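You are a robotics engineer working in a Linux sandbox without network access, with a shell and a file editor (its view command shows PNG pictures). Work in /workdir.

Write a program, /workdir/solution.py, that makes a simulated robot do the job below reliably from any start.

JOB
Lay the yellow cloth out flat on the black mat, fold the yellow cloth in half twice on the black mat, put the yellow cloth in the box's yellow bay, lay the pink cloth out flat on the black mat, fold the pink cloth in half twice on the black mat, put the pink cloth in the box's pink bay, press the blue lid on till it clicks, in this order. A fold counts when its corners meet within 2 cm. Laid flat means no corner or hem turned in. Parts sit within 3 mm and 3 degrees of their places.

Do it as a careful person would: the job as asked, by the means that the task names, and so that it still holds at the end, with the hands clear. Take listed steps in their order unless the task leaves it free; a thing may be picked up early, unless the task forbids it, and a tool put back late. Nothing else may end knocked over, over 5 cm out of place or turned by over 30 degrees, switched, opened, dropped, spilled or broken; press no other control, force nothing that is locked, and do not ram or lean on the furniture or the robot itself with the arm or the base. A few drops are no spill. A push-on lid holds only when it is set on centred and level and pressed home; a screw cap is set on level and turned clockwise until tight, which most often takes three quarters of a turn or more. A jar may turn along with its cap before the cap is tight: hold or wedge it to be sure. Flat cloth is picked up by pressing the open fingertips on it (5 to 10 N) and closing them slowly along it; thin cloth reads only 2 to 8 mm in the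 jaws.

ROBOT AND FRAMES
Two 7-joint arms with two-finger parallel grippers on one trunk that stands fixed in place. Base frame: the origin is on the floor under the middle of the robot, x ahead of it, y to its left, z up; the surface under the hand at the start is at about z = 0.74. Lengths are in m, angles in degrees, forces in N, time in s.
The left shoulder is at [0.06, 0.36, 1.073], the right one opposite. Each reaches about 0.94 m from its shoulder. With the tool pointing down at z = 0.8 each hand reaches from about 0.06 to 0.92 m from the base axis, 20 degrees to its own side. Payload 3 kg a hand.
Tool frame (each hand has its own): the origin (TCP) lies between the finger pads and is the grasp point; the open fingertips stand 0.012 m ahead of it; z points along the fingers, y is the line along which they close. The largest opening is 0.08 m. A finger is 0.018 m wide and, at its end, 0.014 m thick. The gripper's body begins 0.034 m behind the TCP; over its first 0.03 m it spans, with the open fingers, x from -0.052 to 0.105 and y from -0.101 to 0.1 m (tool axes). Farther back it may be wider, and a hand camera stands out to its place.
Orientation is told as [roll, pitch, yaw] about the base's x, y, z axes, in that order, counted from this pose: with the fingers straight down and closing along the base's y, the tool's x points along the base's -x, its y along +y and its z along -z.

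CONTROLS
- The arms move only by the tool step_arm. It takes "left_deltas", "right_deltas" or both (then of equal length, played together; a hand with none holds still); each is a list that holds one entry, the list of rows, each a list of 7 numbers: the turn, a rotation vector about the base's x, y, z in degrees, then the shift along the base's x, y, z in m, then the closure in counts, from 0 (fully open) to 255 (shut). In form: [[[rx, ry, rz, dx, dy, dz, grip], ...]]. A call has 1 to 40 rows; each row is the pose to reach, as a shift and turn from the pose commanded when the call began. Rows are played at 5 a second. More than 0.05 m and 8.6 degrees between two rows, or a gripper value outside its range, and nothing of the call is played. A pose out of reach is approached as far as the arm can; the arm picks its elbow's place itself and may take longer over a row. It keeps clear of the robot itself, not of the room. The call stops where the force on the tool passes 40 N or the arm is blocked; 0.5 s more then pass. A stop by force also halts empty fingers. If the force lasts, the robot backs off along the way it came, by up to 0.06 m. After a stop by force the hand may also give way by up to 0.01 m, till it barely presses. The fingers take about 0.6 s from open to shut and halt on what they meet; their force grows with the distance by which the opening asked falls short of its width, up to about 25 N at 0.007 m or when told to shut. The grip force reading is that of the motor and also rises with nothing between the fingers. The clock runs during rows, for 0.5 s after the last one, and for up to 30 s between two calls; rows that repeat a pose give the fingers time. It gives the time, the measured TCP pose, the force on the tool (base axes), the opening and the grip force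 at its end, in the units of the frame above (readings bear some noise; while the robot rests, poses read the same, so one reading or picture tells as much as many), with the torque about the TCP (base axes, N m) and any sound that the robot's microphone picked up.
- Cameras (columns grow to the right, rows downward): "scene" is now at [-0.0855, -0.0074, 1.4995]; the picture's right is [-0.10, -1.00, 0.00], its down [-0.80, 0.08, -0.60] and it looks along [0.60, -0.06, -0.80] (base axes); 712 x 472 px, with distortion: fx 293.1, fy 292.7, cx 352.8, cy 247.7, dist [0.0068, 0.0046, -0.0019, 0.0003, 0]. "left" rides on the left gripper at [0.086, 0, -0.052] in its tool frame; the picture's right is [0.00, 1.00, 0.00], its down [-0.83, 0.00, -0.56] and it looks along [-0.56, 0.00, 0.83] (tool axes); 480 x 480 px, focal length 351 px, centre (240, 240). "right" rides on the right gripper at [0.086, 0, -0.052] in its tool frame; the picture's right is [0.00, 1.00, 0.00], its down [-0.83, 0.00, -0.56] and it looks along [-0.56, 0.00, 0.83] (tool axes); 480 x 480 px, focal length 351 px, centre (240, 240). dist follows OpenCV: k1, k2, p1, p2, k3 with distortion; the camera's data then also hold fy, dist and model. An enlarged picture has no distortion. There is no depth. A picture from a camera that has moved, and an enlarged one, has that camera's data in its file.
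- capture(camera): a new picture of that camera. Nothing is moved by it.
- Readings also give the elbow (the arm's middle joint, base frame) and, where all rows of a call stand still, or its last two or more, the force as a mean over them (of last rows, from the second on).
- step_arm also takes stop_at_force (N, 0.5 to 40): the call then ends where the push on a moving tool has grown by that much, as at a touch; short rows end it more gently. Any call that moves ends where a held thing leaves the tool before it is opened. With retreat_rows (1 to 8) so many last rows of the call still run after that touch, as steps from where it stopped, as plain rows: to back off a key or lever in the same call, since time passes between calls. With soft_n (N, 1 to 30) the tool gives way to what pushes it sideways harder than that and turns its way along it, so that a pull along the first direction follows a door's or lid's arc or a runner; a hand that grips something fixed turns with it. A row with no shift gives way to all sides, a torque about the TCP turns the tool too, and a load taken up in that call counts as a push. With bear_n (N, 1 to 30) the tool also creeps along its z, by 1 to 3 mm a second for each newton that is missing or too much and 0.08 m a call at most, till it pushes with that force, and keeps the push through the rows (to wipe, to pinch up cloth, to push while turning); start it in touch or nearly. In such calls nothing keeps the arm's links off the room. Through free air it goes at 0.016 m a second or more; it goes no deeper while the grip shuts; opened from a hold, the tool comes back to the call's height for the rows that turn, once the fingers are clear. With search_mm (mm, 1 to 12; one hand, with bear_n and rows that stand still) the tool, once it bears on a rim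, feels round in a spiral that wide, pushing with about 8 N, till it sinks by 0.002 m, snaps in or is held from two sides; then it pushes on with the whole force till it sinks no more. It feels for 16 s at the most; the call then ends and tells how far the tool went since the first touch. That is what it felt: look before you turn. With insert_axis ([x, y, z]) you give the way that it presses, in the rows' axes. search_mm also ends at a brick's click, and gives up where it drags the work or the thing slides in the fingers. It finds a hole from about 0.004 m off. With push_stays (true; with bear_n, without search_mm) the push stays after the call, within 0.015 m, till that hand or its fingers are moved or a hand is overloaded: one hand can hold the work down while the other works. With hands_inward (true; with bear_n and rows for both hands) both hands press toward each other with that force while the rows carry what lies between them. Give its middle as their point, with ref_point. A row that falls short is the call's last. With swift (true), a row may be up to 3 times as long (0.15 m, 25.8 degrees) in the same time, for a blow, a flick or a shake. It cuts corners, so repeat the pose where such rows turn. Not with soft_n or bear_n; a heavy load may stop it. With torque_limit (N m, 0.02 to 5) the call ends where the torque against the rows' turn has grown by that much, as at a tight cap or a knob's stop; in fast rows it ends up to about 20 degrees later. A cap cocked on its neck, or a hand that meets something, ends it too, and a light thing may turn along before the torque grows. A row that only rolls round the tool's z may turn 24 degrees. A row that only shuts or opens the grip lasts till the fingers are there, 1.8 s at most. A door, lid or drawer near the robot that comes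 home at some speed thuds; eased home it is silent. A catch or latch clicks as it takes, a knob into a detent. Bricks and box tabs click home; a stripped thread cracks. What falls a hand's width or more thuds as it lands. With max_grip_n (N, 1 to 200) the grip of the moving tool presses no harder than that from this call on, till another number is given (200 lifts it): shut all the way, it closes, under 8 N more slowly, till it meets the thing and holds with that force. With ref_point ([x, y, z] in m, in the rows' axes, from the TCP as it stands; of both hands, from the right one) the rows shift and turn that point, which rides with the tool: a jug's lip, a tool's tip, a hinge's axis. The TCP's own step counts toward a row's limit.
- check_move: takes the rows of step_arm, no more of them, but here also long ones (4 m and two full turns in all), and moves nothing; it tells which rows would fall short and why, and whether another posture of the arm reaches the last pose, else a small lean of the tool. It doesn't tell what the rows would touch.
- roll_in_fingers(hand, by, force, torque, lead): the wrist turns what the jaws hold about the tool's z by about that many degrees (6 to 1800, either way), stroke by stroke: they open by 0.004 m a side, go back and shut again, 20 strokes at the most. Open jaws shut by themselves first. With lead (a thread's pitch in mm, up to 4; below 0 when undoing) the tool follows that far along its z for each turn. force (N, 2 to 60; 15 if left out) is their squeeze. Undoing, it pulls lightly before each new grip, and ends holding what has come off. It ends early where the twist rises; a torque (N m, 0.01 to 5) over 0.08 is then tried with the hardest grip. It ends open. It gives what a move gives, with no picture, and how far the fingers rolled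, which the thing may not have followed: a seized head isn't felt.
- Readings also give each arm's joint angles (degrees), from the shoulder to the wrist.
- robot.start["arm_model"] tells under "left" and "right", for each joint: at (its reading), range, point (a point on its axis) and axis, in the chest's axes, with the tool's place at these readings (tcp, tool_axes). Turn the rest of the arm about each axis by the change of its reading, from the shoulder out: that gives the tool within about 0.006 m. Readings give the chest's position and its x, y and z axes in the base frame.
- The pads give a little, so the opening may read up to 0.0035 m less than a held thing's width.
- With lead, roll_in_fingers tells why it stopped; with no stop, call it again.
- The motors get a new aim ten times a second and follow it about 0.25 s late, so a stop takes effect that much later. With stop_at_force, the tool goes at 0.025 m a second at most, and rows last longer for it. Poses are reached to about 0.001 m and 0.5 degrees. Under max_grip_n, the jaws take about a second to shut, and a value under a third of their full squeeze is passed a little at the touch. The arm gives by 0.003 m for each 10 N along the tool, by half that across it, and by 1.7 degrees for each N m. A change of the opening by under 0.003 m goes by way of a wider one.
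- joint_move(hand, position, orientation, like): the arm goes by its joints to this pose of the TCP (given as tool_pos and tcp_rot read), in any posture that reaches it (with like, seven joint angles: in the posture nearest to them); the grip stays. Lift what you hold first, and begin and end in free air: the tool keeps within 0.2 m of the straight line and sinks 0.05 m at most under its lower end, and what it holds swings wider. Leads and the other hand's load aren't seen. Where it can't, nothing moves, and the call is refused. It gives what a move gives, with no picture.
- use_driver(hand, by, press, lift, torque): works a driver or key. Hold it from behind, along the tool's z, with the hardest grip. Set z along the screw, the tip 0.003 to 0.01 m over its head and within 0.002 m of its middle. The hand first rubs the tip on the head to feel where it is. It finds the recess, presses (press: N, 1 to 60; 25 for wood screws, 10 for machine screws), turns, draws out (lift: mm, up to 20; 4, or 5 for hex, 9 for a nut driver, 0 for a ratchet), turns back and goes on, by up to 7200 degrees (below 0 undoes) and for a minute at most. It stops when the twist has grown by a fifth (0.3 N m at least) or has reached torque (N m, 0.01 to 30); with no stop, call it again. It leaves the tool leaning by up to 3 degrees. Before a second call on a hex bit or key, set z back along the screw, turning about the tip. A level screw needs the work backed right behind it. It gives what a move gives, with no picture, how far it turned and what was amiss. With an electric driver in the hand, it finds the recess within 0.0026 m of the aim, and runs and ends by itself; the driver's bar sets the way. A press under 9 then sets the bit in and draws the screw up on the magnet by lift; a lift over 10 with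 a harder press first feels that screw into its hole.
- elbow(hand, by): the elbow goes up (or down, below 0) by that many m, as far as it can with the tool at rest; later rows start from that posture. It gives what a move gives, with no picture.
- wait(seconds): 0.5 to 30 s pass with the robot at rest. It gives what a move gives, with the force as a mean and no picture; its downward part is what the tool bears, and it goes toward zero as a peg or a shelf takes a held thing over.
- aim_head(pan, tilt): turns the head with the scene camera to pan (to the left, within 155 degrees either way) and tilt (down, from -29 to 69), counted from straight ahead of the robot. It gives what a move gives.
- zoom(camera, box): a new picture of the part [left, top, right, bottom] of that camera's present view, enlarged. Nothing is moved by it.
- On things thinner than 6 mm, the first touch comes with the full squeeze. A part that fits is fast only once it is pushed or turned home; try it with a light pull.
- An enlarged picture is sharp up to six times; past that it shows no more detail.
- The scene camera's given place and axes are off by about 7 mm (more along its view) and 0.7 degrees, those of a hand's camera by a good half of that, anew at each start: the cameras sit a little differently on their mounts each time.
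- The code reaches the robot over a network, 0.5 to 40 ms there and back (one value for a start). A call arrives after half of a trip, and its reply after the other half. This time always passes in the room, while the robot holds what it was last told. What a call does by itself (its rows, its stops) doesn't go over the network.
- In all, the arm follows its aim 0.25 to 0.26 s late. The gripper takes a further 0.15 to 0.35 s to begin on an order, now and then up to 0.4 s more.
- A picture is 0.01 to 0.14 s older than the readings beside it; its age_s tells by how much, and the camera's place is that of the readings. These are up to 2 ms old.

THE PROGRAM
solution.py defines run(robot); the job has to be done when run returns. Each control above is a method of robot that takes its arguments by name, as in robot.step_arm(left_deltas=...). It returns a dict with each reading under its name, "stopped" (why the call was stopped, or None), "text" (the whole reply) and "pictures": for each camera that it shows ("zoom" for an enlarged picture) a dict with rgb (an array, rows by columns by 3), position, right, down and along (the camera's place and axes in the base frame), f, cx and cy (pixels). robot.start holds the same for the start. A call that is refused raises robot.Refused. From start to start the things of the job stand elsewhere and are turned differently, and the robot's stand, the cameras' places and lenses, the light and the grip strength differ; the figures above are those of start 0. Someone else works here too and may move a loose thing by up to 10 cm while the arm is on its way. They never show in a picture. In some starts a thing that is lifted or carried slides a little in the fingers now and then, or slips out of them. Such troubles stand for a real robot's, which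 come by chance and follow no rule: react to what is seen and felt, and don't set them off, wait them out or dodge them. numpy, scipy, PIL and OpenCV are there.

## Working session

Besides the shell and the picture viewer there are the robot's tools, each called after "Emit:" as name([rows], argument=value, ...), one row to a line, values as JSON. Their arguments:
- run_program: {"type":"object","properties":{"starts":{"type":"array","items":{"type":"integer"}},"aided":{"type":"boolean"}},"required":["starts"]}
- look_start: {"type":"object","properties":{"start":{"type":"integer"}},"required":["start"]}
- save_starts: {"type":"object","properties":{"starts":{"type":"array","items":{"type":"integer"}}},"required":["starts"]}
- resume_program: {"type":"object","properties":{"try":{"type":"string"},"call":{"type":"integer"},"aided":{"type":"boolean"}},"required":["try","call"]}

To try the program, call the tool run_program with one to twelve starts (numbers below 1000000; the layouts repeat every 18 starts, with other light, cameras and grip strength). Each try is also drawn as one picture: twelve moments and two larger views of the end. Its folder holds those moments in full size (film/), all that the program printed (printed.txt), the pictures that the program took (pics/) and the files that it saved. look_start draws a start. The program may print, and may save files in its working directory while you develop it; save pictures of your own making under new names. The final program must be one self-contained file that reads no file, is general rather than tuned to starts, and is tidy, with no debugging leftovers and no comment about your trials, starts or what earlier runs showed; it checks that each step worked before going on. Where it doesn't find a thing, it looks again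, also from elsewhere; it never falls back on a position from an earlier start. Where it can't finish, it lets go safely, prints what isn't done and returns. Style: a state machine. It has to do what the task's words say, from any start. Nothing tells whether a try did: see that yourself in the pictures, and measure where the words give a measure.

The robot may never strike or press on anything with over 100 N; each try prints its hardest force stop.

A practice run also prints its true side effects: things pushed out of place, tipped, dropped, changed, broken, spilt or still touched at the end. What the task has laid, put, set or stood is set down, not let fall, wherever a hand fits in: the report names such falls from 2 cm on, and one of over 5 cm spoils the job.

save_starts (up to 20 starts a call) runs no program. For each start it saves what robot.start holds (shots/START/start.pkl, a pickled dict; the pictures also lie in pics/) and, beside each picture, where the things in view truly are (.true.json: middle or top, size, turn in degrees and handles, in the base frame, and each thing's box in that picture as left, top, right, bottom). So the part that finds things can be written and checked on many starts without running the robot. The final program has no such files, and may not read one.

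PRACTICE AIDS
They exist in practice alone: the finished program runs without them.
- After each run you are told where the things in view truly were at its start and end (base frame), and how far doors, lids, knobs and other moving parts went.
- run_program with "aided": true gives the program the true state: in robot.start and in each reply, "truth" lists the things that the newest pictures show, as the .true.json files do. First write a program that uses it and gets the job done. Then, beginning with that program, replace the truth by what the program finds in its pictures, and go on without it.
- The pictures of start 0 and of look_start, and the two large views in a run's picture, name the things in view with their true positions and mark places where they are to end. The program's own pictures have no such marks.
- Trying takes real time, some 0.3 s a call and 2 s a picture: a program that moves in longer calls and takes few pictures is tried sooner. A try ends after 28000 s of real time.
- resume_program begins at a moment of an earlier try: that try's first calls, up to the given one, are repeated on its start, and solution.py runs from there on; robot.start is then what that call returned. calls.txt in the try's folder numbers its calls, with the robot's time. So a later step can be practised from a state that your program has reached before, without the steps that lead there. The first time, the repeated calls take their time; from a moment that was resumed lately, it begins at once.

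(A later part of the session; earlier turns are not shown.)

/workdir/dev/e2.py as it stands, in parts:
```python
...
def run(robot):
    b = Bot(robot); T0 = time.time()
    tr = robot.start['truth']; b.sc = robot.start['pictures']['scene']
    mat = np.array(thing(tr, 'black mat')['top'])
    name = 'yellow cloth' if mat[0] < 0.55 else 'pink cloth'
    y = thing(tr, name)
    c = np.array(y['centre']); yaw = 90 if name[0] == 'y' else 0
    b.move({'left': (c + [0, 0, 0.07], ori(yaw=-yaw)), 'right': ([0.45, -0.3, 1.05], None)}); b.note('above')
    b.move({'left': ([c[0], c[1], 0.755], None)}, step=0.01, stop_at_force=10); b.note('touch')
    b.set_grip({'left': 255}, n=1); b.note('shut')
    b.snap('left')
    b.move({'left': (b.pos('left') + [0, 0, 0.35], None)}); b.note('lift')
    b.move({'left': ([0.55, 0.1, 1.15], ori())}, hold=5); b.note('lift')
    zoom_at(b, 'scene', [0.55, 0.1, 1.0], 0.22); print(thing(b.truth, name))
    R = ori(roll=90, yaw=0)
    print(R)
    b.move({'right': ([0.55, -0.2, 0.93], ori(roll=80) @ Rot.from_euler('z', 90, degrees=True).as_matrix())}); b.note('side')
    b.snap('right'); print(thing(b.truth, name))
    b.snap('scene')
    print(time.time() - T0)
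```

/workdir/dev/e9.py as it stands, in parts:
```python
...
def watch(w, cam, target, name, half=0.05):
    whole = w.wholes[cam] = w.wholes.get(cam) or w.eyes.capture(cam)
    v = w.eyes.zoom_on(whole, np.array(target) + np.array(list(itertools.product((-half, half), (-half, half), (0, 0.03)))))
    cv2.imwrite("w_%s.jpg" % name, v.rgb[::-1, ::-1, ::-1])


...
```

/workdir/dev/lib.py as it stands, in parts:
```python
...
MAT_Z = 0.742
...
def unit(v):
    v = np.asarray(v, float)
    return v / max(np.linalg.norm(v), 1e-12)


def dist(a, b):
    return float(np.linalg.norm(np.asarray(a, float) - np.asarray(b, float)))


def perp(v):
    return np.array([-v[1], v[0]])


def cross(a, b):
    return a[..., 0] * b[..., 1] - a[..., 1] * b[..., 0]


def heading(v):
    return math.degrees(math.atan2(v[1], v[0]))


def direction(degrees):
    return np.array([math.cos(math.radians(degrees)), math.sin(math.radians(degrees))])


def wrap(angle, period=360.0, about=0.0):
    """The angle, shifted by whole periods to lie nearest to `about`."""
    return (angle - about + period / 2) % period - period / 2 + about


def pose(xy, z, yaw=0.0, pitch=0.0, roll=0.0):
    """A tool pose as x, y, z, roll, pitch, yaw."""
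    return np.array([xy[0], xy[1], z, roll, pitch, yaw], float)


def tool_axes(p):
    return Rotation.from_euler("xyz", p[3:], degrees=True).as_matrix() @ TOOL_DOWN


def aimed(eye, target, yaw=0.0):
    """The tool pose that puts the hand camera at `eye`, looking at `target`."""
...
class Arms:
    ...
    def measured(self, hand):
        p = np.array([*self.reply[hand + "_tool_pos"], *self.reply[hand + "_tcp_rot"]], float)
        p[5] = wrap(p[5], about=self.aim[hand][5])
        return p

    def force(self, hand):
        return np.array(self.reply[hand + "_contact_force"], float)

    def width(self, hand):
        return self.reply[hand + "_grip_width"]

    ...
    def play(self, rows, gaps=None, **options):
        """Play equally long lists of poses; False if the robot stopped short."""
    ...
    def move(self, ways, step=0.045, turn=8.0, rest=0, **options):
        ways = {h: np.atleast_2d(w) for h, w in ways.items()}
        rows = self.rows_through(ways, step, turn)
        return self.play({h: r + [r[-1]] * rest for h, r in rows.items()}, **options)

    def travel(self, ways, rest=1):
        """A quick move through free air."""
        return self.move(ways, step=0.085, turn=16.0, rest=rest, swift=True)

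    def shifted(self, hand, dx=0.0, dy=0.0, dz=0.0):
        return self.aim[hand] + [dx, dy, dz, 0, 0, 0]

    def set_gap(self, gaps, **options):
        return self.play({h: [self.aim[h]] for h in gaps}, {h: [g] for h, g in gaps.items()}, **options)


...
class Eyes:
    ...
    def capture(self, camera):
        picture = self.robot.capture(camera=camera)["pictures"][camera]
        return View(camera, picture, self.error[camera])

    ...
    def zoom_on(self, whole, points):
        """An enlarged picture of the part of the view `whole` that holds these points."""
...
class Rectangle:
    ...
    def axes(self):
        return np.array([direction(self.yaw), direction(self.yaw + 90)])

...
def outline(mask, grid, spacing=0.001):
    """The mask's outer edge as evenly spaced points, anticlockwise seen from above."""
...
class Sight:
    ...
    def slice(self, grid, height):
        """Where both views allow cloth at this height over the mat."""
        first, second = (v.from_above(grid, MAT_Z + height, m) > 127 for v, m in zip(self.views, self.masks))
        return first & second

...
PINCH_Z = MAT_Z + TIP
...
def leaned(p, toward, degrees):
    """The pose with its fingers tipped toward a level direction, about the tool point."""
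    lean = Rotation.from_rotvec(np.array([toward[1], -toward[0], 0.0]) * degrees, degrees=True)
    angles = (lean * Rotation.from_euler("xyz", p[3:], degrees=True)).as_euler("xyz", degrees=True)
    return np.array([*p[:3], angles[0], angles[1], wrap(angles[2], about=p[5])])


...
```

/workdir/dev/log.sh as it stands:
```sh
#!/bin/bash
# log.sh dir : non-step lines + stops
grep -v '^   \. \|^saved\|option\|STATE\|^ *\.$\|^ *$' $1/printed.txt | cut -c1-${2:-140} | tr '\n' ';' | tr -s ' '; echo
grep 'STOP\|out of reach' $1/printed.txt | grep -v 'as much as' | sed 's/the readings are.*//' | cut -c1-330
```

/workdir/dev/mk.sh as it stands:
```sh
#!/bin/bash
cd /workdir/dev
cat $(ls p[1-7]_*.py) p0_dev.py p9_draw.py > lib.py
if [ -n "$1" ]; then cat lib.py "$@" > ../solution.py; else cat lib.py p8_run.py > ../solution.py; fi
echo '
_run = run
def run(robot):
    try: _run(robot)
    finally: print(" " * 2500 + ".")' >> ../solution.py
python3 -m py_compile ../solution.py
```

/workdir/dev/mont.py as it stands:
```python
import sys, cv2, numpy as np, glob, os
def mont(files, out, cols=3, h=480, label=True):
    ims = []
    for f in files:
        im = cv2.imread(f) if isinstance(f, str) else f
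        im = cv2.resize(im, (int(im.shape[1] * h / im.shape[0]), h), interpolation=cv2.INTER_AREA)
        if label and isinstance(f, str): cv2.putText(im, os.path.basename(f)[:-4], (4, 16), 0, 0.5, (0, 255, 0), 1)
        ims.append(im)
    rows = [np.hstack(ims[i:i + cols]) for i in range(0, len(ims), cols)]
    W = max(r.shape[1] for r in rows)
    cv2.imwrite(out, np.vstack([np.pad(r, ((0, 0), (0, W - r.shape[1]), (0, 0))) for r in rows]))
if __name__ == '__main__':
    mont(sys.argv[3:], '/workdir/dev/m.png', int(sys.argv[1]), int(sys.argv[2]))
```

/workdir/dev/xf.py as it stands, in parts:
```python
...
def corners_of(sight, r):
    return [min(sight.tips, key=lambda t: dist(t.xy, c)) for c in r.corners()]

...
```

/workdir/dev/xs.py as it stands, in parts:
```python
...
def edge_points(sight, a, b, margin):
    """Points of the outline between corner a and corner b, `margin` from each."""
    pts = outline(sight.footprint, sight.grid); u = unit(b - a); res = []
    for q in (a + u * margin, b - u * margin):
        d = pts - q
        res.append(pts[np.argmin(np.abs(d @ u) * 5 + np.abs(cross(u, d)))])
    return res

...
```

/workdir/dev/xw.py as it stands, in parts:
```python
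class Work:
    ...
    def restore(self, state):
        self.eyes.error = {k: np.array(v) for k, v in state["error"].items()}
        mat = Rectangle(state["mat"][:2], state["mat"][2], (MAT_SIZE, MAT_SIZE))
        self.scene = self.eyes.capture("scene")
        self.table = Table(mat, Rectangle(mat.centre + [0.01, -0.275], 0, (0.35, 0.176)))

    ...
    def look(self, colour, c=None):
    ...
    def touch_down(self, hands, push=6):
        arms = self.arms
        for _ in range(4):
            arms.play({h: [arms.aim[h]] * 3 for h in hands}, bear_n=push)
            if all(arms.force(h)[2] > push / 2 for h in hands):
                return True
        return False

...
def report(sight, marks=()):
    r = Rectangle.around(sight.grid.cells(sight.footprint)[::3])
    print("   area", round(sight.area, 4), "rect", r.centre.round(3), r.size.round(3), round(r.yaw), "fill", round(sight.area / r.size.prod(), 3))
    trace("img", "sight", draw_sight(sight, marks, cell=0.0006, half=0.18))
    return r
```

```bash
cd /workdir/dev; cat > e11.py <<'EOF'
STATE = {'error': {'scene': [-0.01166, -0.00152, 0.00619, -0.01867, -0.01388, 0.00905], 'left': [0.00301, 0.00325, 0.00423, 0.00202, 0.00764, 0.0181], 'right': [-0.00191, 0.00136, -0.00673, 0.00031, -0.00043, 0.0127]}, 'mat': [0.5455, 0.0205, -0.66]}
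def watch(w, cam, target, name, half=0.04):
    whole = w.wholes[cam] = w.wholes.get(cam) or w.eyes.capture(cam)
    v = w.eyes.zoom_on(whole, np.array(target) + np.array(list(itertools.product((-half, half), (-half, half), (0, 0.05)))))
    cv2.imwrite("w_%s.jpg" % name, v.rgb[::-1, ::-1, ::-1])

def mom(w, h, out):
    return round(float(np.array(w.arms.reply[h + "_moment"])[:2] @ perp(out)), 3), round(w.arms.force(h)[2], 1), round(w.arms.measured(h)[2], 4)

def trial(w, name, edge, out, reach, clear, roll, still, push=6, steps=6):
    arms = w.arms; h = "left"; t = [*edge, MAT_Z]
    gap = reach + clear
    print("TRIAL", name, reach, clear, roll, still)
    p = leaned(pose(edge - out * (reach - clear) / 2, PINCH_Z + 0.001, wrap(heading(out) + 90, 180, -90)), -out, roll)
    arms.gap[h] = gap
    arms.move({h: p + [0, 0, 0.045, 0, 0, 0]})
    arms.play({h: [p + [0, 0, dz, 0, 0, 0] for dz in (0.024, 0.014, 0.007)]})
    w.touch_down([h], push)
    print("  moment", mom(w, h, out))
    gaps = np.linspace(gap, 0, steps + 1)[1:]
    rows = [arms.shifted(h, *(-out * still * (gap - g) / 2)) for g in gaps]
    arms.play({h: rows[:steps // 2]}, {h: list(gaps[:steps // 2])}, bear_n=push)
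    print("  moment", mom(w, h, out))
    watch(w, "right", t, name + "a")
    arms.play({h: rows[steps // 2:]}, {h: list(gaps[steps // 2:])}, bear_n=push)
    if arms.width(h) > 0.01: arms.set_gap({h: 0})
    print("  width", arms.width(h), mom(w, h, out))
    ok = arms.move({h: arms.shifted(h, *(-out * 0.01), dz=0.035)}, step=0.02)
    print("  width", arms.width(h), ok)
    watch(w, "right", t, name + "c")
    arms.move({h: leaned(pose(edge - out * 0.008, PINCH_Z + 0.006, p[5]), out, 10)}, step=0.015)
    arms.set_gap({h: 0.03})
    arms.move({h: arms.shifted(h, dz=0.05)})
    watch(w, "right", t, name + "d")

def run(robot):
    w = Work(robot); w.restore(STATE); w.wholes = {}
    s = w.look("yellow"); r = report(s)
    print([t for t in robot.capture(camera="left").get("truth", []) if "yellow cloth" in t["name"]])
    cs = [t.xy for t in corners_of(s, r)]
    a, b = cs[1], cs[2]
    out = -perp(unit(b - a)); out *= np.sign(out @ (a - s.centre))
    e = edge_points(s, a, b, 0.06)
    w.arms.travel({"left": pose(e[1], 0.9, -90), "right": aimed([*(e[1] + direction(-100) * 0.27), MAT_Z + 0.15], [*e[1], MAT_Z], 80)})
    for i, (k, reach, clear, roll, still) in enumerate([(1, 0.025, 0.005, 3, 1), (0, 0.025, 0.005, 6, 1), (1, 0.018, 0.007, 4, 1), (0, 0.035, 0.007, 3, 1)]):
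        trial(w, str(i), e[k], out, reach, clear, roll, still)
    s = w.look("yellow"); r = report(s)
EOF
./mk.sh xw.py xf.py xs.py e11.py
```

```text
(no output)
```

Emit:
resume_program(try="010_start5", call=72, aided=true)

```text
start 5: the program ran to its end; ended at 147 s after 73 calls; force stops 1, the hardest at 40 N; side effects: none; picture: runs/014_start5/film.png
truly, at the start (base frame, m): yellow cloth middle [0.465, 0.298, 0.761]; black mat top [0.545, 0.02, 0.742], turned -90.0 degrees; box's yellow bay top [0.467, -0.255, 0.744], turned -90.0 degrees; pink cloth middle [0.687, 0.281, 0.758]; box's pink bay top [0.642, -0.255, 0.744], turned -90.0 degrees; blue lid middle [0.563, -0.49, 0.757], turned 86.0 degrees; grey wipe box middle [0.555, -0.255, 0.76], turned -90.0 degrees
truly, at the end (base frame, m): yellow cloth middle [0.539, 0.034, 0.748]; black mat top [0.545, 0.02, 0.742], turned -90.0 degrees; box's yellow bay top [0.467, -0.255, 0.744], turned -90.0 degrees; pink cloth middle [0.687, 0.281, 0.758]; box's pink bay top [0.642, -0.255, 0.744], turned -90.0 degrees; blue lid middle [0.563, -0.49, 0.757], turned 86.0 degrees; grey wipe box middle [0.555, -0.255, 0.76], turned -90.0 degrees
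                                                                                                                                                                                                                                                                                                                                                                                                                                                                                                                                                                                                                                                                                                                                                                                                                                                                                                                                                                                                                                                                                                                                                                                                                                                                                                                                                                                                                                                                                                                                                                                                                                                                                                                                                                                                                                                                                                                                                                                                                                                                                                                                                                                                                                                                                                                                                                                                                                                                                                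                                                                                                  .
```

```bash
cd /workdir/dev; ./log.sh ../runs/014_start5 400; python3 mont.py 6 330 ../runs/014_start5/w_*.jpg
```

```text
 area 0.0488 rect [0.551 0.023] [0.244 0.229] -4 fill 0.873;[{'name': 'yellow cloth', 'centre': [0.554, 0.028, 0.749], 'corners': [[0.668, 0.129, 0.752], [0.449, 0.142, 0.752], [0.425, -0.083, 0.743], [0.669, -0.095, 0.759]], 'top_z': 0.769}];TRIAL 0 0.025 0.005 3 1; moment (-0.171, np.float64(5.9), np.float64(0.7555)); moment (0.05, np.float64(3.8), np.float64(0.7553)); width 0.0 (-0.054, np.float64(9.0), np.float64(0.7557)); width 0.0 False;TRIAL 1 0.025 0.005 6 1; moment (-0.172, np.float64(5.1), np.float64(0.7571)); moment (-0.119, np.float64(4.5), np.float64(0.7565)); width 0.0019 (-0.034, np.float64(7.3), np.float64(0.7592)); width 0.0019 True;TRIAL 2 0.018 0.007 4 1; moment (-0.222, np.float64(7.0), np.float64(0.756)); moment (-0.075, np.float64(3.5), np.float64(0.7558)); width 0.0 (-0.163, np.float64(11.8), np.float64(0.7556)); width 0.0 True;TRIAL 3 0.035 0.007 3 1; moment (-0.311, np.float64(7.1), np.float64(0.7557)); moment (-0.08, np.float64(1.9), np.float64(0.7555)); width 0.005 (0.056, np.float64(4.3), np.float64(0.7562)); width 0.0023 True; area 0.0471 rect [0.541 0.038] [0.242 0.249] -4 fill 0.782;
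   . t=111.0 L [0.457, -0.024, 0.772] [2, 0, -96] F[-1, 1, 0] w0.0000 g30 R [0.398, -0.188, 0.886] [0, -27, 80] F[0, 0, 0] w0.0800 g0  STOP:stopped in row 2 (left hand): the held thing left the tool; the commanded pose is now the measured one
   . t=139.4 L [0.469, 0.082, 0.756] [2, 0, -96] F[1, -1, 4] w0.0050 g20 R [0.398, -0.188, 0.885] [0, -27, 80] F[0, 0, 0] w0.0800 g0 {'bear_n': 6} STOP:stopped in row 3 (left hand): the force on the tool passed its limit at 40 N (
```

View /workdir/dev/m.png

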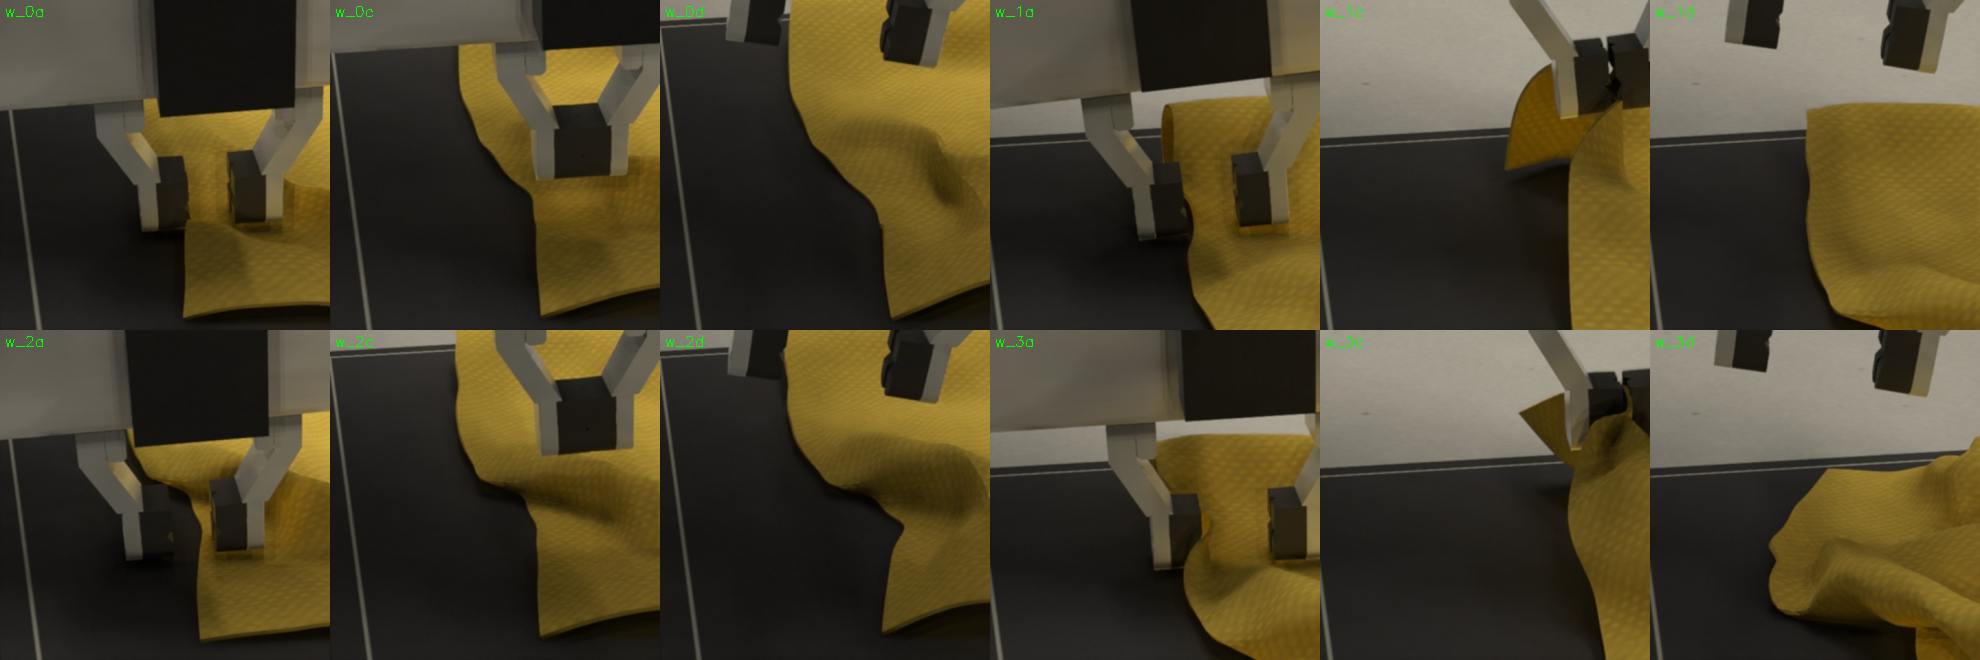

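```bash
cd /workdir/dev; cat > xt.py <<'EOF'
STATE = {'error': {'scene': [-0.01166, -0.00152, 0.00619, -0.01867, -0.01388, 0.00905], 'left': [0.00301, 0.00325, 0.00423, 0.00202, 0.00764, 0.0181], 'right': [-0.00191, 0.00136, -0.00673, 0.00031, -0.00043, 0.0127]}, 'mat': [0.5455, 0.0205, -0.66]}
_W = [0]
def watch(w, cam, target, name="", half=0.08, top=0.08):
    key = (cam, tuple(w.arms.aim[cam].round(3)) if cam != "scene" else 0)
    whole = w.wholes[key] = w.wholes.get(key) or w.eyes.capture(cam)
    v = w.eyes.zoom_on(whole, np.array(target) + np.array(list(itertools.product((-half, half), (-half, half), (0, top)))))
    _W[0] += 1
    cv2.imwrite("w_%02d%s.jpg" % (_W[0], name), v.rgb[::-1, ::-1, ::-1] if cam != "scene" else v.rgb[..., ::-1])

def mom(w, h, out):
    return round(float(np.array(w.arms.reply[h + "_moment"])[:2] @ perp(out)), 3), round(float(w.arms.force(h)[2]), 1), round(float(w.arms.measured(h)[2]), 4)

def truth(w, colour, cam="scene"):
    for t in w.robot.capture(camera=cam).get("truth", []):
        if t["name"] == colour + " cloth":
            c = np.array(t["corners"])
            print("   TRUE", c.tolist(), "top", t["top_z"], "d", [round(dist(a, b) * 1000) for a, b in itertools.combinations(c, 2)])
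            return c
EOF
cat > e12.py <<'EOF'
def scoop1(w, h, edge, out, yaw, reach, clear, roll, push=6, steps=6):
    arms = w.arms; gap = reach + clear
    p = leaned(pose(edge - out * (reach - clear) / 2, PINCH_Z + 0.001, yaw), -out, roll)
    arms.gap[h] = gap
    arms.travel({h: p + [0, 0, 0.06, 0, 0, 0]}, rest=0)
    arms.play({h: [p + [0, 0, dz, 0, 0, 0] for dz in (0.03, 0.016, 0.008)]})
    w.touch_down([h], push)
    print("  moment", mom(w, h, out))
    gaps = np.linspace(gap, 0, steps + 1)[1:]
    rows = [arms.shifted(h, *(-out * (gap - g) / 2)) for g in gaps]
    arms.play({h: rows}, {h: list(gaps)}, bear_n=push)
    if arms.width(h) > 0.008: arms.set_gap({h: 0})
    print("  width", arms.width(h), mom(w, h, out))

def run(robot):
    w = Work(robot); w.restore(STATE); w.wholes = {}; arms = w.arms
    s = w.look("yellow"); r = report(s); truth(w, "yellow")
    long = int(np.argmax(r.size)); go = r.axes[long] * np.sign(r.axes[long][0])
    pts = outline(s.footprint, s.grid); d = pts - r.centre
    e = pts[np.argmin(np.abs(cross(go, d)) + (d @ go > 0))]; t = pts[np.argmin(np.abs(cross(go, d)) + (d @ go < 0))]
    print("edge", e, t, go)
    arms.travel({"left": pose(e, 0.9, wrap(heading(go) + 90, 180, -90)), "right": aimed([*(r.centre + direction(-110) * 0.30), MAT_Z + 0.19], [*r.centre, MAT_Z + 0.03], 70)})
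    reach = 0.03; h = "left"; mid = [*r.centre, MAT_Z]
    scoop1(w, h, e, -go, wrap(heading(go) + 90, 180, -90), reach, 0.007, 2.5)
    watch(w, "right", mid, half=0.1)
    p = arms.aim[h]; end = t - go * (reach - 0.006); R = dist(p[:2], end) / 2; way = []
    for k in np.linspace(0, 1, 13)[1:]:
        share = 0.5 * (k + (1 - math.cos(math.pi * k)) / 2)
        way.append(leaned(pose(p[:2] + (end - p[:2]) * share, PINCH_Z + 0.018 * k + 0.9 * R * math.sin(math.pi * k), p[5]), -go, 0))
        way[-1] = leaned(way[-1], -go, 25 * k)
    for part in (way[:3], way[3:6], way[6:9], way[9:]):
        arms.move({h: part}); watch(w, "right", mid, half=0.1)
    arms.set_gap({h: 0.03}); watch(w, "right", mid, half=0.1)
    arms.move({h: [arms.shifted(h, *(go * 0.012), 0.012), arms.shifted(h, *(go * 0.025), 0.04), arms.shifted(h, *(go * 0.025), 0.08)]})
    watch(w, "right", mid, half=0.1)
    s = w.look("yellow"); r = report(s); truth(w, "yellow")
EOF
./mk.sh xw.py xf.py xs.py xt.py e12.py
```

```text
(no output)
```

Emit:
resume_program(try="010_start5", call=96, aided=true)

```text
start 5: the program ran to its end; ended at 154 s after 42 calls; force stops 1, the hardest at 40 N; side effects: none; picture: runs/015_start5/film.png
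truly, at the start (base frame, m): yellow cloth middle [0.465, 0.298, 0.761]; black mat top [0.545, 0.02, 0.742], turned -90.0 degrees; box's yellow bay top [0.467, -0.255, 0.744], turned -90.0 degrees; pink cloth middle [0.687, 0.281, 0.758]; box's pink bay top [0.642, -0.255, 0.744], turned -90.0 degrees; blue lid middle [0.563, -0.49, 0.757], turned 86.0 degrees; grey wipe box middle [0.555, -0.255, 0.76], turned -90.0 degrees
truly, at the end (base frame, m): yellow cloth middle [0.557, 0.003, 0.75]; black mat top [0.545, 0.02, 0.742], turned -90.0 degrees; box's yellow bay top [0.467, -0.255, 0.744], turned -90.0 degrees; pink cloth middle [0.687, 0.281, 0.758]; box's pink bay top [0.642, -0.255, 0.744], turned -90.0 degrees; blue lid middle [0.563, -0.49, 0.757], turned 86.0 degrees; grey wipe box middle [0.555, -0.255, 0.76], turned -90.0 degrees
                                                                                                                                                                                                                                                                                                                                                                                                                                                                                                                                                                                                                                                                                                                                                                                                                                                                                                                                                                                                                                                                                                                                                                                                                                                                                                                                                                                                                                                                                                                                                                                           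                                                                                                                                                                                                                                                                                                                                                                                                                                                                                                                                                                                                                                                                                                                                                                                                                                                                                                                                                                                                       .
```

```bash
cd /workdir/dev; R=../runs/015_start5; ./log.sh $R 400; python3 mont.py 5 390 $R/01_sight.jpg $R/w_*.jpg $R/02_sight.jpg
```

```text
 area 0.0329 rect [0.527 0.026] [0.264 0.138] -34 fill 0.902; TRUE [[0.667, 0.014, 0.754], [0.484, 0.131, 0.754], [0.389, 0.043, 0.746], [0.604, -0.098, 0.743]] top 0.769 d [217, 280, 129, 130, 259, 257];edge [0.41995274 0.09692825] [ 0.63364124 -0.04456936] [ 0.83385271 -0.55198701]; moment (-0.139, 5.8, 0.7555); width 0.0097 (0.003, 5.0, 0.7562); area 0.0227 rect [0.543 0.01 ] [0.215 0.147] -31 fill 0.719; TRUE [[0.666, 0.012, 0.754], [0.556, 0.084, 0.76], [0.421, 0.004, 0.762], [0.604, -0.098, 0.743]] top 0.774 d [132, 245, 127, 157, 189, 210];
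   . t=140.3 L [0.434, 0.089, 0.756] [2, 0, -124] F[0, 0, 4] w0.0150 g0 R [0.459, -0.162, 0.927] [0, -28, 70] F[0, 0, 0] w0.0795 g0 {'bear_n': 6} STOP:stopped in row 3 (left hand): the force on the tool passed its limit at 40 N (
```

View /workdir/dev/m.png

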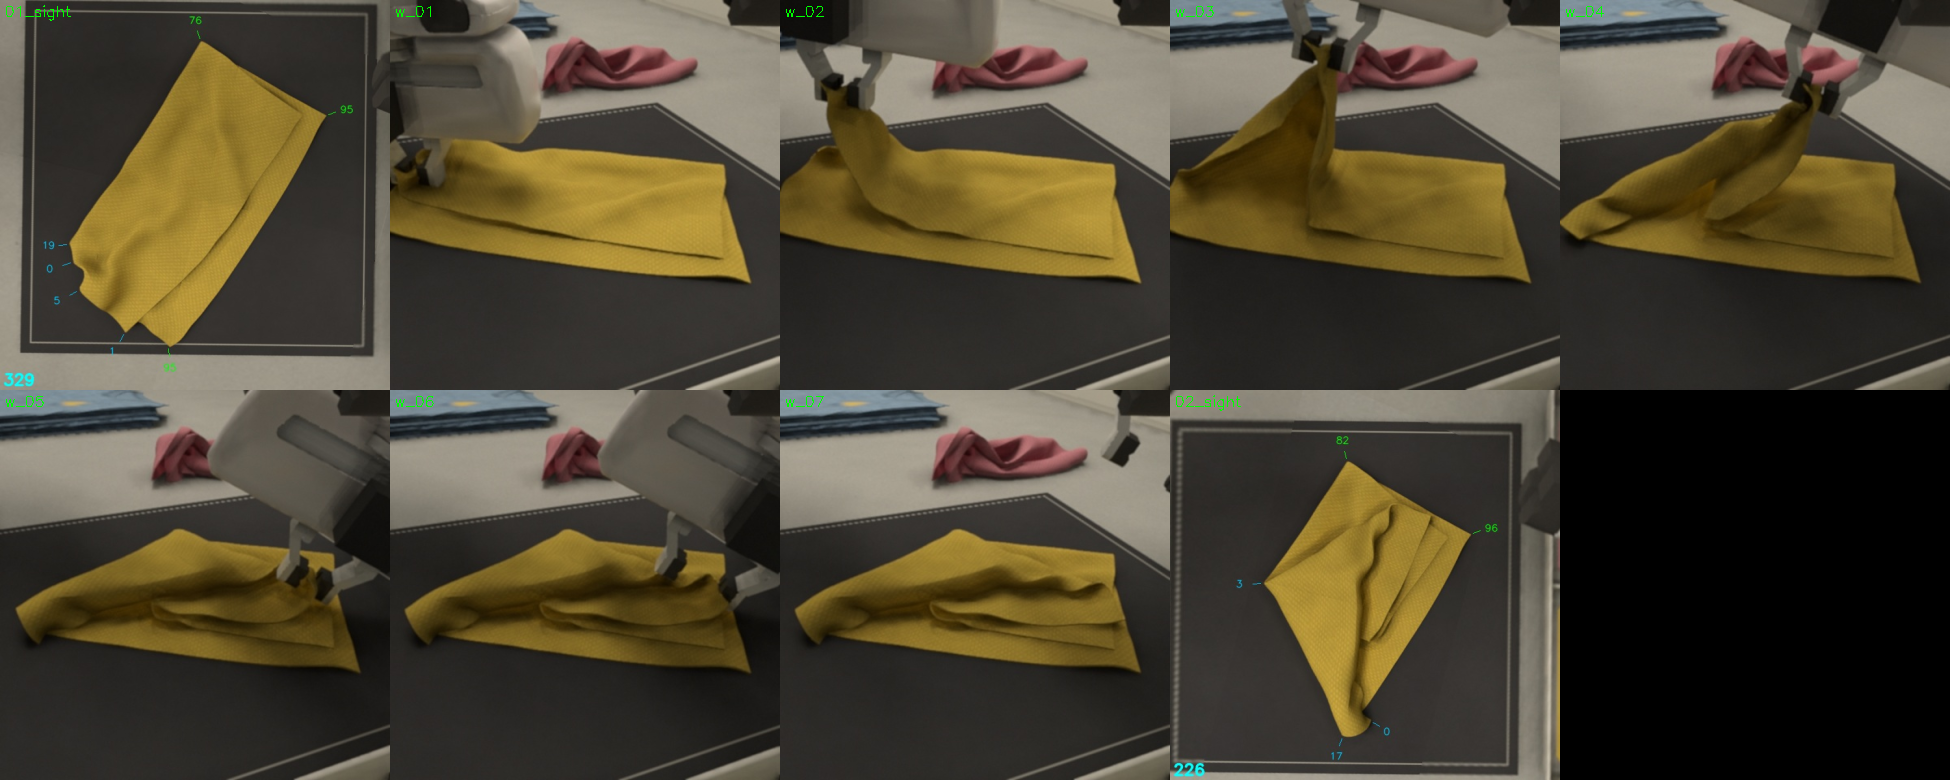

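```bash
cd /workdir/dev; grep STOP ../runs/015_start5/printed.txt | cut -c150-700; cat > e13.py <<'EOF'
def grab(w, h, p, gap, shift, push=6, steps=6, lift=None, name=""):
    arms = w.arms
    arms.gap[h] = gap
    out = tool_axes(p)[:2, 1] * (np.sign(tool_axes(p)[:2, 1] @ -shift) or 1)
    arms.move({h: p + [0, 0, 0.06, 0, 0, 0]})
    arms.play({h: [p + [0, 0, dz, 0, 0, 0] for dz in (0.03, 0.016, 0.007)]})
    w.touch_down([h], push)
    print("  moment", mom(w, h, out))
    t = [*p[:2], MAT_Z]
    gaps = np.linspace(gap, 0, steps + 1)[1:]
    rows = [arms.shifted(h, *(shift * (gap - g) / 2)) for g in gaps]
    for part in (slice(0, steps // 2), slice(steps // 2, steps)):
        for _ in range(3):
            ok = arms.play({h: rows[part]}, {h: list(gaps[part])}, bear_n=push)
            if ok: break
            print(arms.reply["stopped"])
        print("  width", arms.width(h), mom(w, h, out))
        if part.start == 0: watch(w, "right", t, name, half=0.05)
    here = arms.aim[h].copy()
    arms.move({h: arms.shifted(h, *(lift * 0.015), 0.05)}, step=0.02)
    print("  width", arms.width(h))
    watch(w, "right", t, name, half=0.05)
    arms.move({h: pose(p[:2] - lift * 0.01, PINCH_Z + 0.008, p[5])}, step=0.015)
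    arms.set_gap({h: 0.04})
    arms.move({h: arms.shifted(h, dz=0.06)})
    watch(w, "right", t, name, half=0.05)

def run(robot):
    w = Work(robot); w.restore(STATE); w.wholes = {}; arms = w.arms
    s = w.look("yellow"); r = report(s)
    a, b = [min(s.tips, key=lambda t: dist(t.xy, q)) for q in ((0.604, -0.098), (0.667, 0.014))]
    go = perp(unit(b.xy - a.xy)); go *= np.sign(go[0])
    e = edge_points(s, a.xy, b.xy, 0.055)[0]
    eye = [0.60, -0.33, MAT_Z + 0.15]
    arms.travel({"left": pose(e, 0.9, -90), "right": aimed(eye, [*e, MAT_Z + 0.02], 75)})
    yaw = wrap(heading(go) + 90, 180, -90)
    for name, reach, clear, roll in (("a", 0.04, 0.008, 2.0),):
        print("TRIAL", name)
        grab(w, "left", leaned(pose(e - go * (reach - clear) / 2, PINCH_Z + 0.001, yaw), -go, roll), reach + clear, -go, 8, 8, -go, name)
    for name, tip, inset, gap in (("b", a, 0.026, 0.078), ("c", b, 0.022, 0.07)):
        print("TRIAL", name)
        grab(w, "left", pose(tip.xy - tip.out * inset, PINCH_Z, wrap(heading(tip.out), 180, -45)), gap, np.zeros(2), 3, 8, -tip.out, name)
    s = w.look("yellow"); r = report(s)
EOF
./mk.sh xw.py xf.py xs.py xt.py e13.py
```

```text
P:stopped in row 3 (left hand): the force on the tool passed its limit at 40 N (the readings are from after the stop); the commanded pose is now the mea stops so far: 1, the hardest at 40 N
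```

Emit:
resume_program(try="010_start5", call=96)

```text
start 5: the program ran to its end; ended at 183 s after 63 calls; force stops 1, the hardest at 40 N; side effects: none; picture: runs/016_start5/film.png
truly, at the start (base frame, m): yellow cloth middle [0.465, 0.298, 0.761]; black mat top [0.545, 0.02, 0.742], turned -90.0 degrees; box's yellow bay top [0.467, -0.255, 0.744], turned -90.0 degrees; pink cloth middle [0.687, 0.281, 0.758]; box's pink bay top [0.642, -0.255, 0.744], turned -90.0 degrees; blue lid middle [0.563, -0.49, 0.757], turned 86.0 degrees; grey wipe box middle [0.555, -0.255, 0.76], turned -90.0 degrees
truly, at the end (base frame, m): yellow cloth middle [0.539, 0.011, 0.749]; black mat top [0.545, 0.02, 0.742], turned -90.0 degrees; box's yellow bay top [0.467, -0.255, 0.744], turned -90.0 degrees; pink cloth middle [0.687, 0.281, 0.758]; box's pink bay top [0.642, -0.255, 0.744], turned -90.0 degrees; blue lid middle [0.563, -0.49, 0.757], turned 86.0 degrees; grey wipe box middle [0.555, -0.255, 0.76], turned -90.0 degrees
                                                                                                                                                                                                                                                                                                                                                                                                                                                                                                                                                                                                                                                                                                                                                                                                                                                                                                                                                                                                                                                                                                                                                                                                                                                                                                                                                              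                                                                                                                                                                                                                                                                                                                                                                                                                                                                                                                                                                                                                                                                                                                                                                                                                                                                                                                                                                                                                                                                                                                                                                                                                                    .
```

```bash
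cd /workdir/dev; R=../runs/016_start5; ./log.sh $R 400; python3 mont.py 5 390 $R/w_*.jpg $R/02_sight.jpg
```

```text
 area 0.0329 rect [0.527 0.026] [0.265 0.138] -34 fill 0.901;TRIAL a; moment (-0.112, 8.2, 0.7554); width 0.0242 (0.058, 6.4, 0.7556); width 0.0083 (-0.04, 7.6, 0.756); width 0.0077;TRIAL b; moment (-0.141, 3.1, 0.7563); width 0.0387 (-0.026, 3.5, 0.7561); width 0.0041 (-0.041, 3.0, 0.7562); width 0.0041;TRIAL c; moment (-0.177, 3.7, 0.7542); width 0.0347 (0.012, 3.6, 0.7542);stopped in row 4 (left hand): the force on the tool passed its limit at 40 N (the readings are from after the stop); the commanded pose is now the measured one; width 0.0 (-0.034, 4.0, 0.7544); width 0.0; area 0.0269 rect [0.537 0.013] [0.24 0.133] -32 fill 0.843;
   . t=173.2 L [0.646, 0.008, 0.754] [0, 0, 15] F[-1, 1, 3] w0.0000 g30 R [0.617, -0.231, 0.893] [10, -31, 75] F[0, 1, 0] w0.0795 g0 {'bear_n': 3} STOP:stopped in row 4 (left hand): the force on the tool passed its limit at 40 N (
```

View /workdir/dev/m.png

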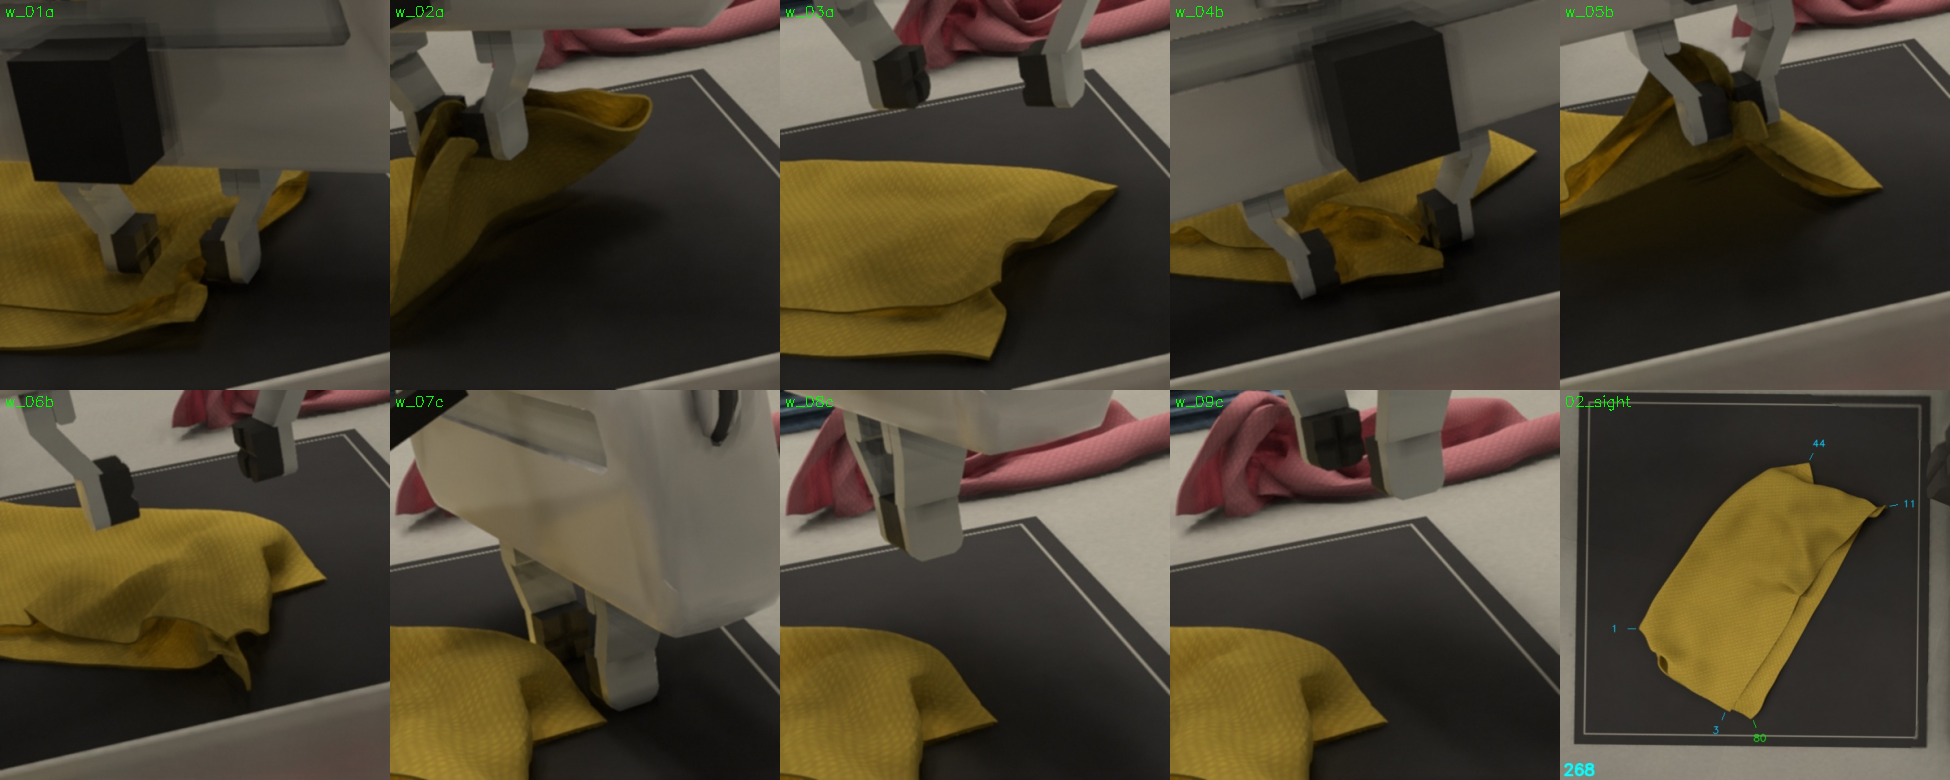

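```bash
cd /workdir/dev; R=../runs/010_start5; cat e7.py; ls $R | tr '\n' ' '; grep -n -A12 'FOLD' $R/printed.txt | tail -16 | cut -c1-190; python3 mont.py 4 400 $(ls $R/snap*.jpg | tail -6) $(ls $R/*sight.jpg | tail -2)
```

```text
def run(robot):
    w = Work(robot); w.survey(); mat = w.table.mat
    colour = "yellow" if round(mat.centre[0] * 20 - 0.9) % 2 == 0 else "pink"
    s = flatten(w, colour, heap_place(w, colour))
    if not s: return
    r = Rectangle.around(s.grid.cells(s.footprint)[::3])
    hang_fold(w, midline(s, r, 1), 0.12, 60, 1)
    s = w.look(colour); r = report(s)
    hang_fold(w, midline(s, r, int(np.argmin(r.size))), 0.12, 0, -1)
    s = w.look(colour); r = report(s)
01_sight.jpg 01_sight.pkl 02_sight.jpg 02_sight.pkl 03_sight.jpg 03_sight.pkl 04_sight.jpg 04_sight.pkl 05_sight.jpg 05_sight.pkl 06_sight.jpg 06_sight.pkl calls.txt film film.png pics printed.txt snap_01123.jpg snap_01158.jpg snap_01182.jpg snap_01433.jpg snap_01457.jpg snap_01480.jpg solution.py 77-   . t=120.6 L [0.487, 0.116, 0.846] [0, 0, -30] F[-1, 0, 1] w0.0302 g0 R [0.654, 0.019, 0.847] [0, 0, 150] F[0, 0, 0] w0.0300 g0   stops so far: 1, the hardest at 40 N
78-   . t=123.5 L [0.566, 0.14, 1.032] [-25, 33, 0] F[-1, -1, -1] w0.0794 g0 R [0.567, -0.099, 1.033] [25, 33, 0] F[0, 0, 0] w0.0798 g0 {'swift': True}  stops so far: 1, the hardest at 40 N
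--
81:FOLD phi -31 span 0.105
82-   . t=130.1 L [0.553, 0.067, 0.827] [0, -15, -121] F[0, 0, 0] w0.0395 g0 R [0.5, -0.024, 0.828] [0, -15, 59] F[0, 0, 0] w0.0399 g0 {'swift': True}  stops so far: 1, the hardest at 40 N
83-   . t=131.4 L [0.552, 0.067, 0.762] [0, -15, -121] F[0, 0, 0] w0.0395 g0 R [0.499, -0.024, 0.763] [0, -15, 59] F[0, 0, 0] w0.0399 g0   stops so far: 1, the hardest at 40 N
84-   . t=132.5 L [0.552, 0.067, 0.758] [0, -15, -121] F[0, 0, 2] w0.0393 g0 R [0.5, -0.023, 0.758] [0, -15, 59] F[-1, 0, 5] w0.0399 g0 {'bear_n': 6}  stops so far: 1, the hardest at 40 N
85-   . t=133.7 L [0.552, 0.066, 0.758] [0, -15, -121] F[-1, 2, 3] w0.0393 g0 R [0.5, -0.023, 0.758] [0, -15, 59] F[1, 1, 2] w0.0399 g0 {'bear_n': 6}  stops so far: 1, the hardest at 40 N
86-   . t=134.6 L [0.552, 0.066, 0.758] [0, -15, -121] F[1, 0, 2] w0.0396 g0 R [0.5, -0.024, 0.758] [0, -15, 59] F[-1, 0, 2] w0.0399 g0 {'bear_n': 6} STOP:stopped in row 3 (right hand): the 
87-   . t=135.7 L [0.552, 0.066, 0.758] [0, -15, -121] F[0, 0, 6] w0.0396 g0 R [0.5, -0.023, 0.758] [0, -15, 59] F[-6, -8, 16] w0.0399 g0 {'bear_n': 6}  stops so far: 2, the hardest at 40 N
88-   . t=141.8 L [0.553, 0.066, 0.758] [0, -15, -120] F[-3, 1, 6] w0.0026 g7 R [0.501, -0.022, 0.758] [0, -15, 59] F[0, 0, 4] w0.0025 g10 {'bear_n': 6}  stops so far: 2, the hardest at 40 N
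89-   widths [0.0026, 0.0025]
90-   . t=143.3 L [0.553, 0.067, 0.891] [0, -15, -121] F[0, 0, -1] w0.0023 g6 R [0.5, -0.024, 0.891] [0, -15, 59] F[0, 0, 0] w0.0025 g9   stops so far: 2, the hardest at 40 N
91-   . t=145.7 L [0.655, 0.073, 0.891] [0, -15, -90] F[1, 0, 0] w0.0023 g6 R [0.654, -0.032, 0.891] [0, -15, 90] F[0, 0, 0] w0.0025 g9   stops so far: 2, the hardest at 40 N
92-   . t=148.0 L [0.493, 0.072, 0.759] [0, -15, -90] F[3, 1, 6] w0.0025 g6 R [0.491, -0.032, 0.758] [0, -15, 90] F[1, 0, 1] w0.0024 g10   stops so far: 2, the hardest at 40 N
93-   . t=149.6 L [0.492, 0.072, 0.76] [0, -15, -90] F[-1, 0, 1] w0.0301 g0 R [0.491, -0.032, 0.758] [0, -15, 90] F[0, 0, 0] w0.0305 g0   stops so far: 2, the hardest at 40 N
```

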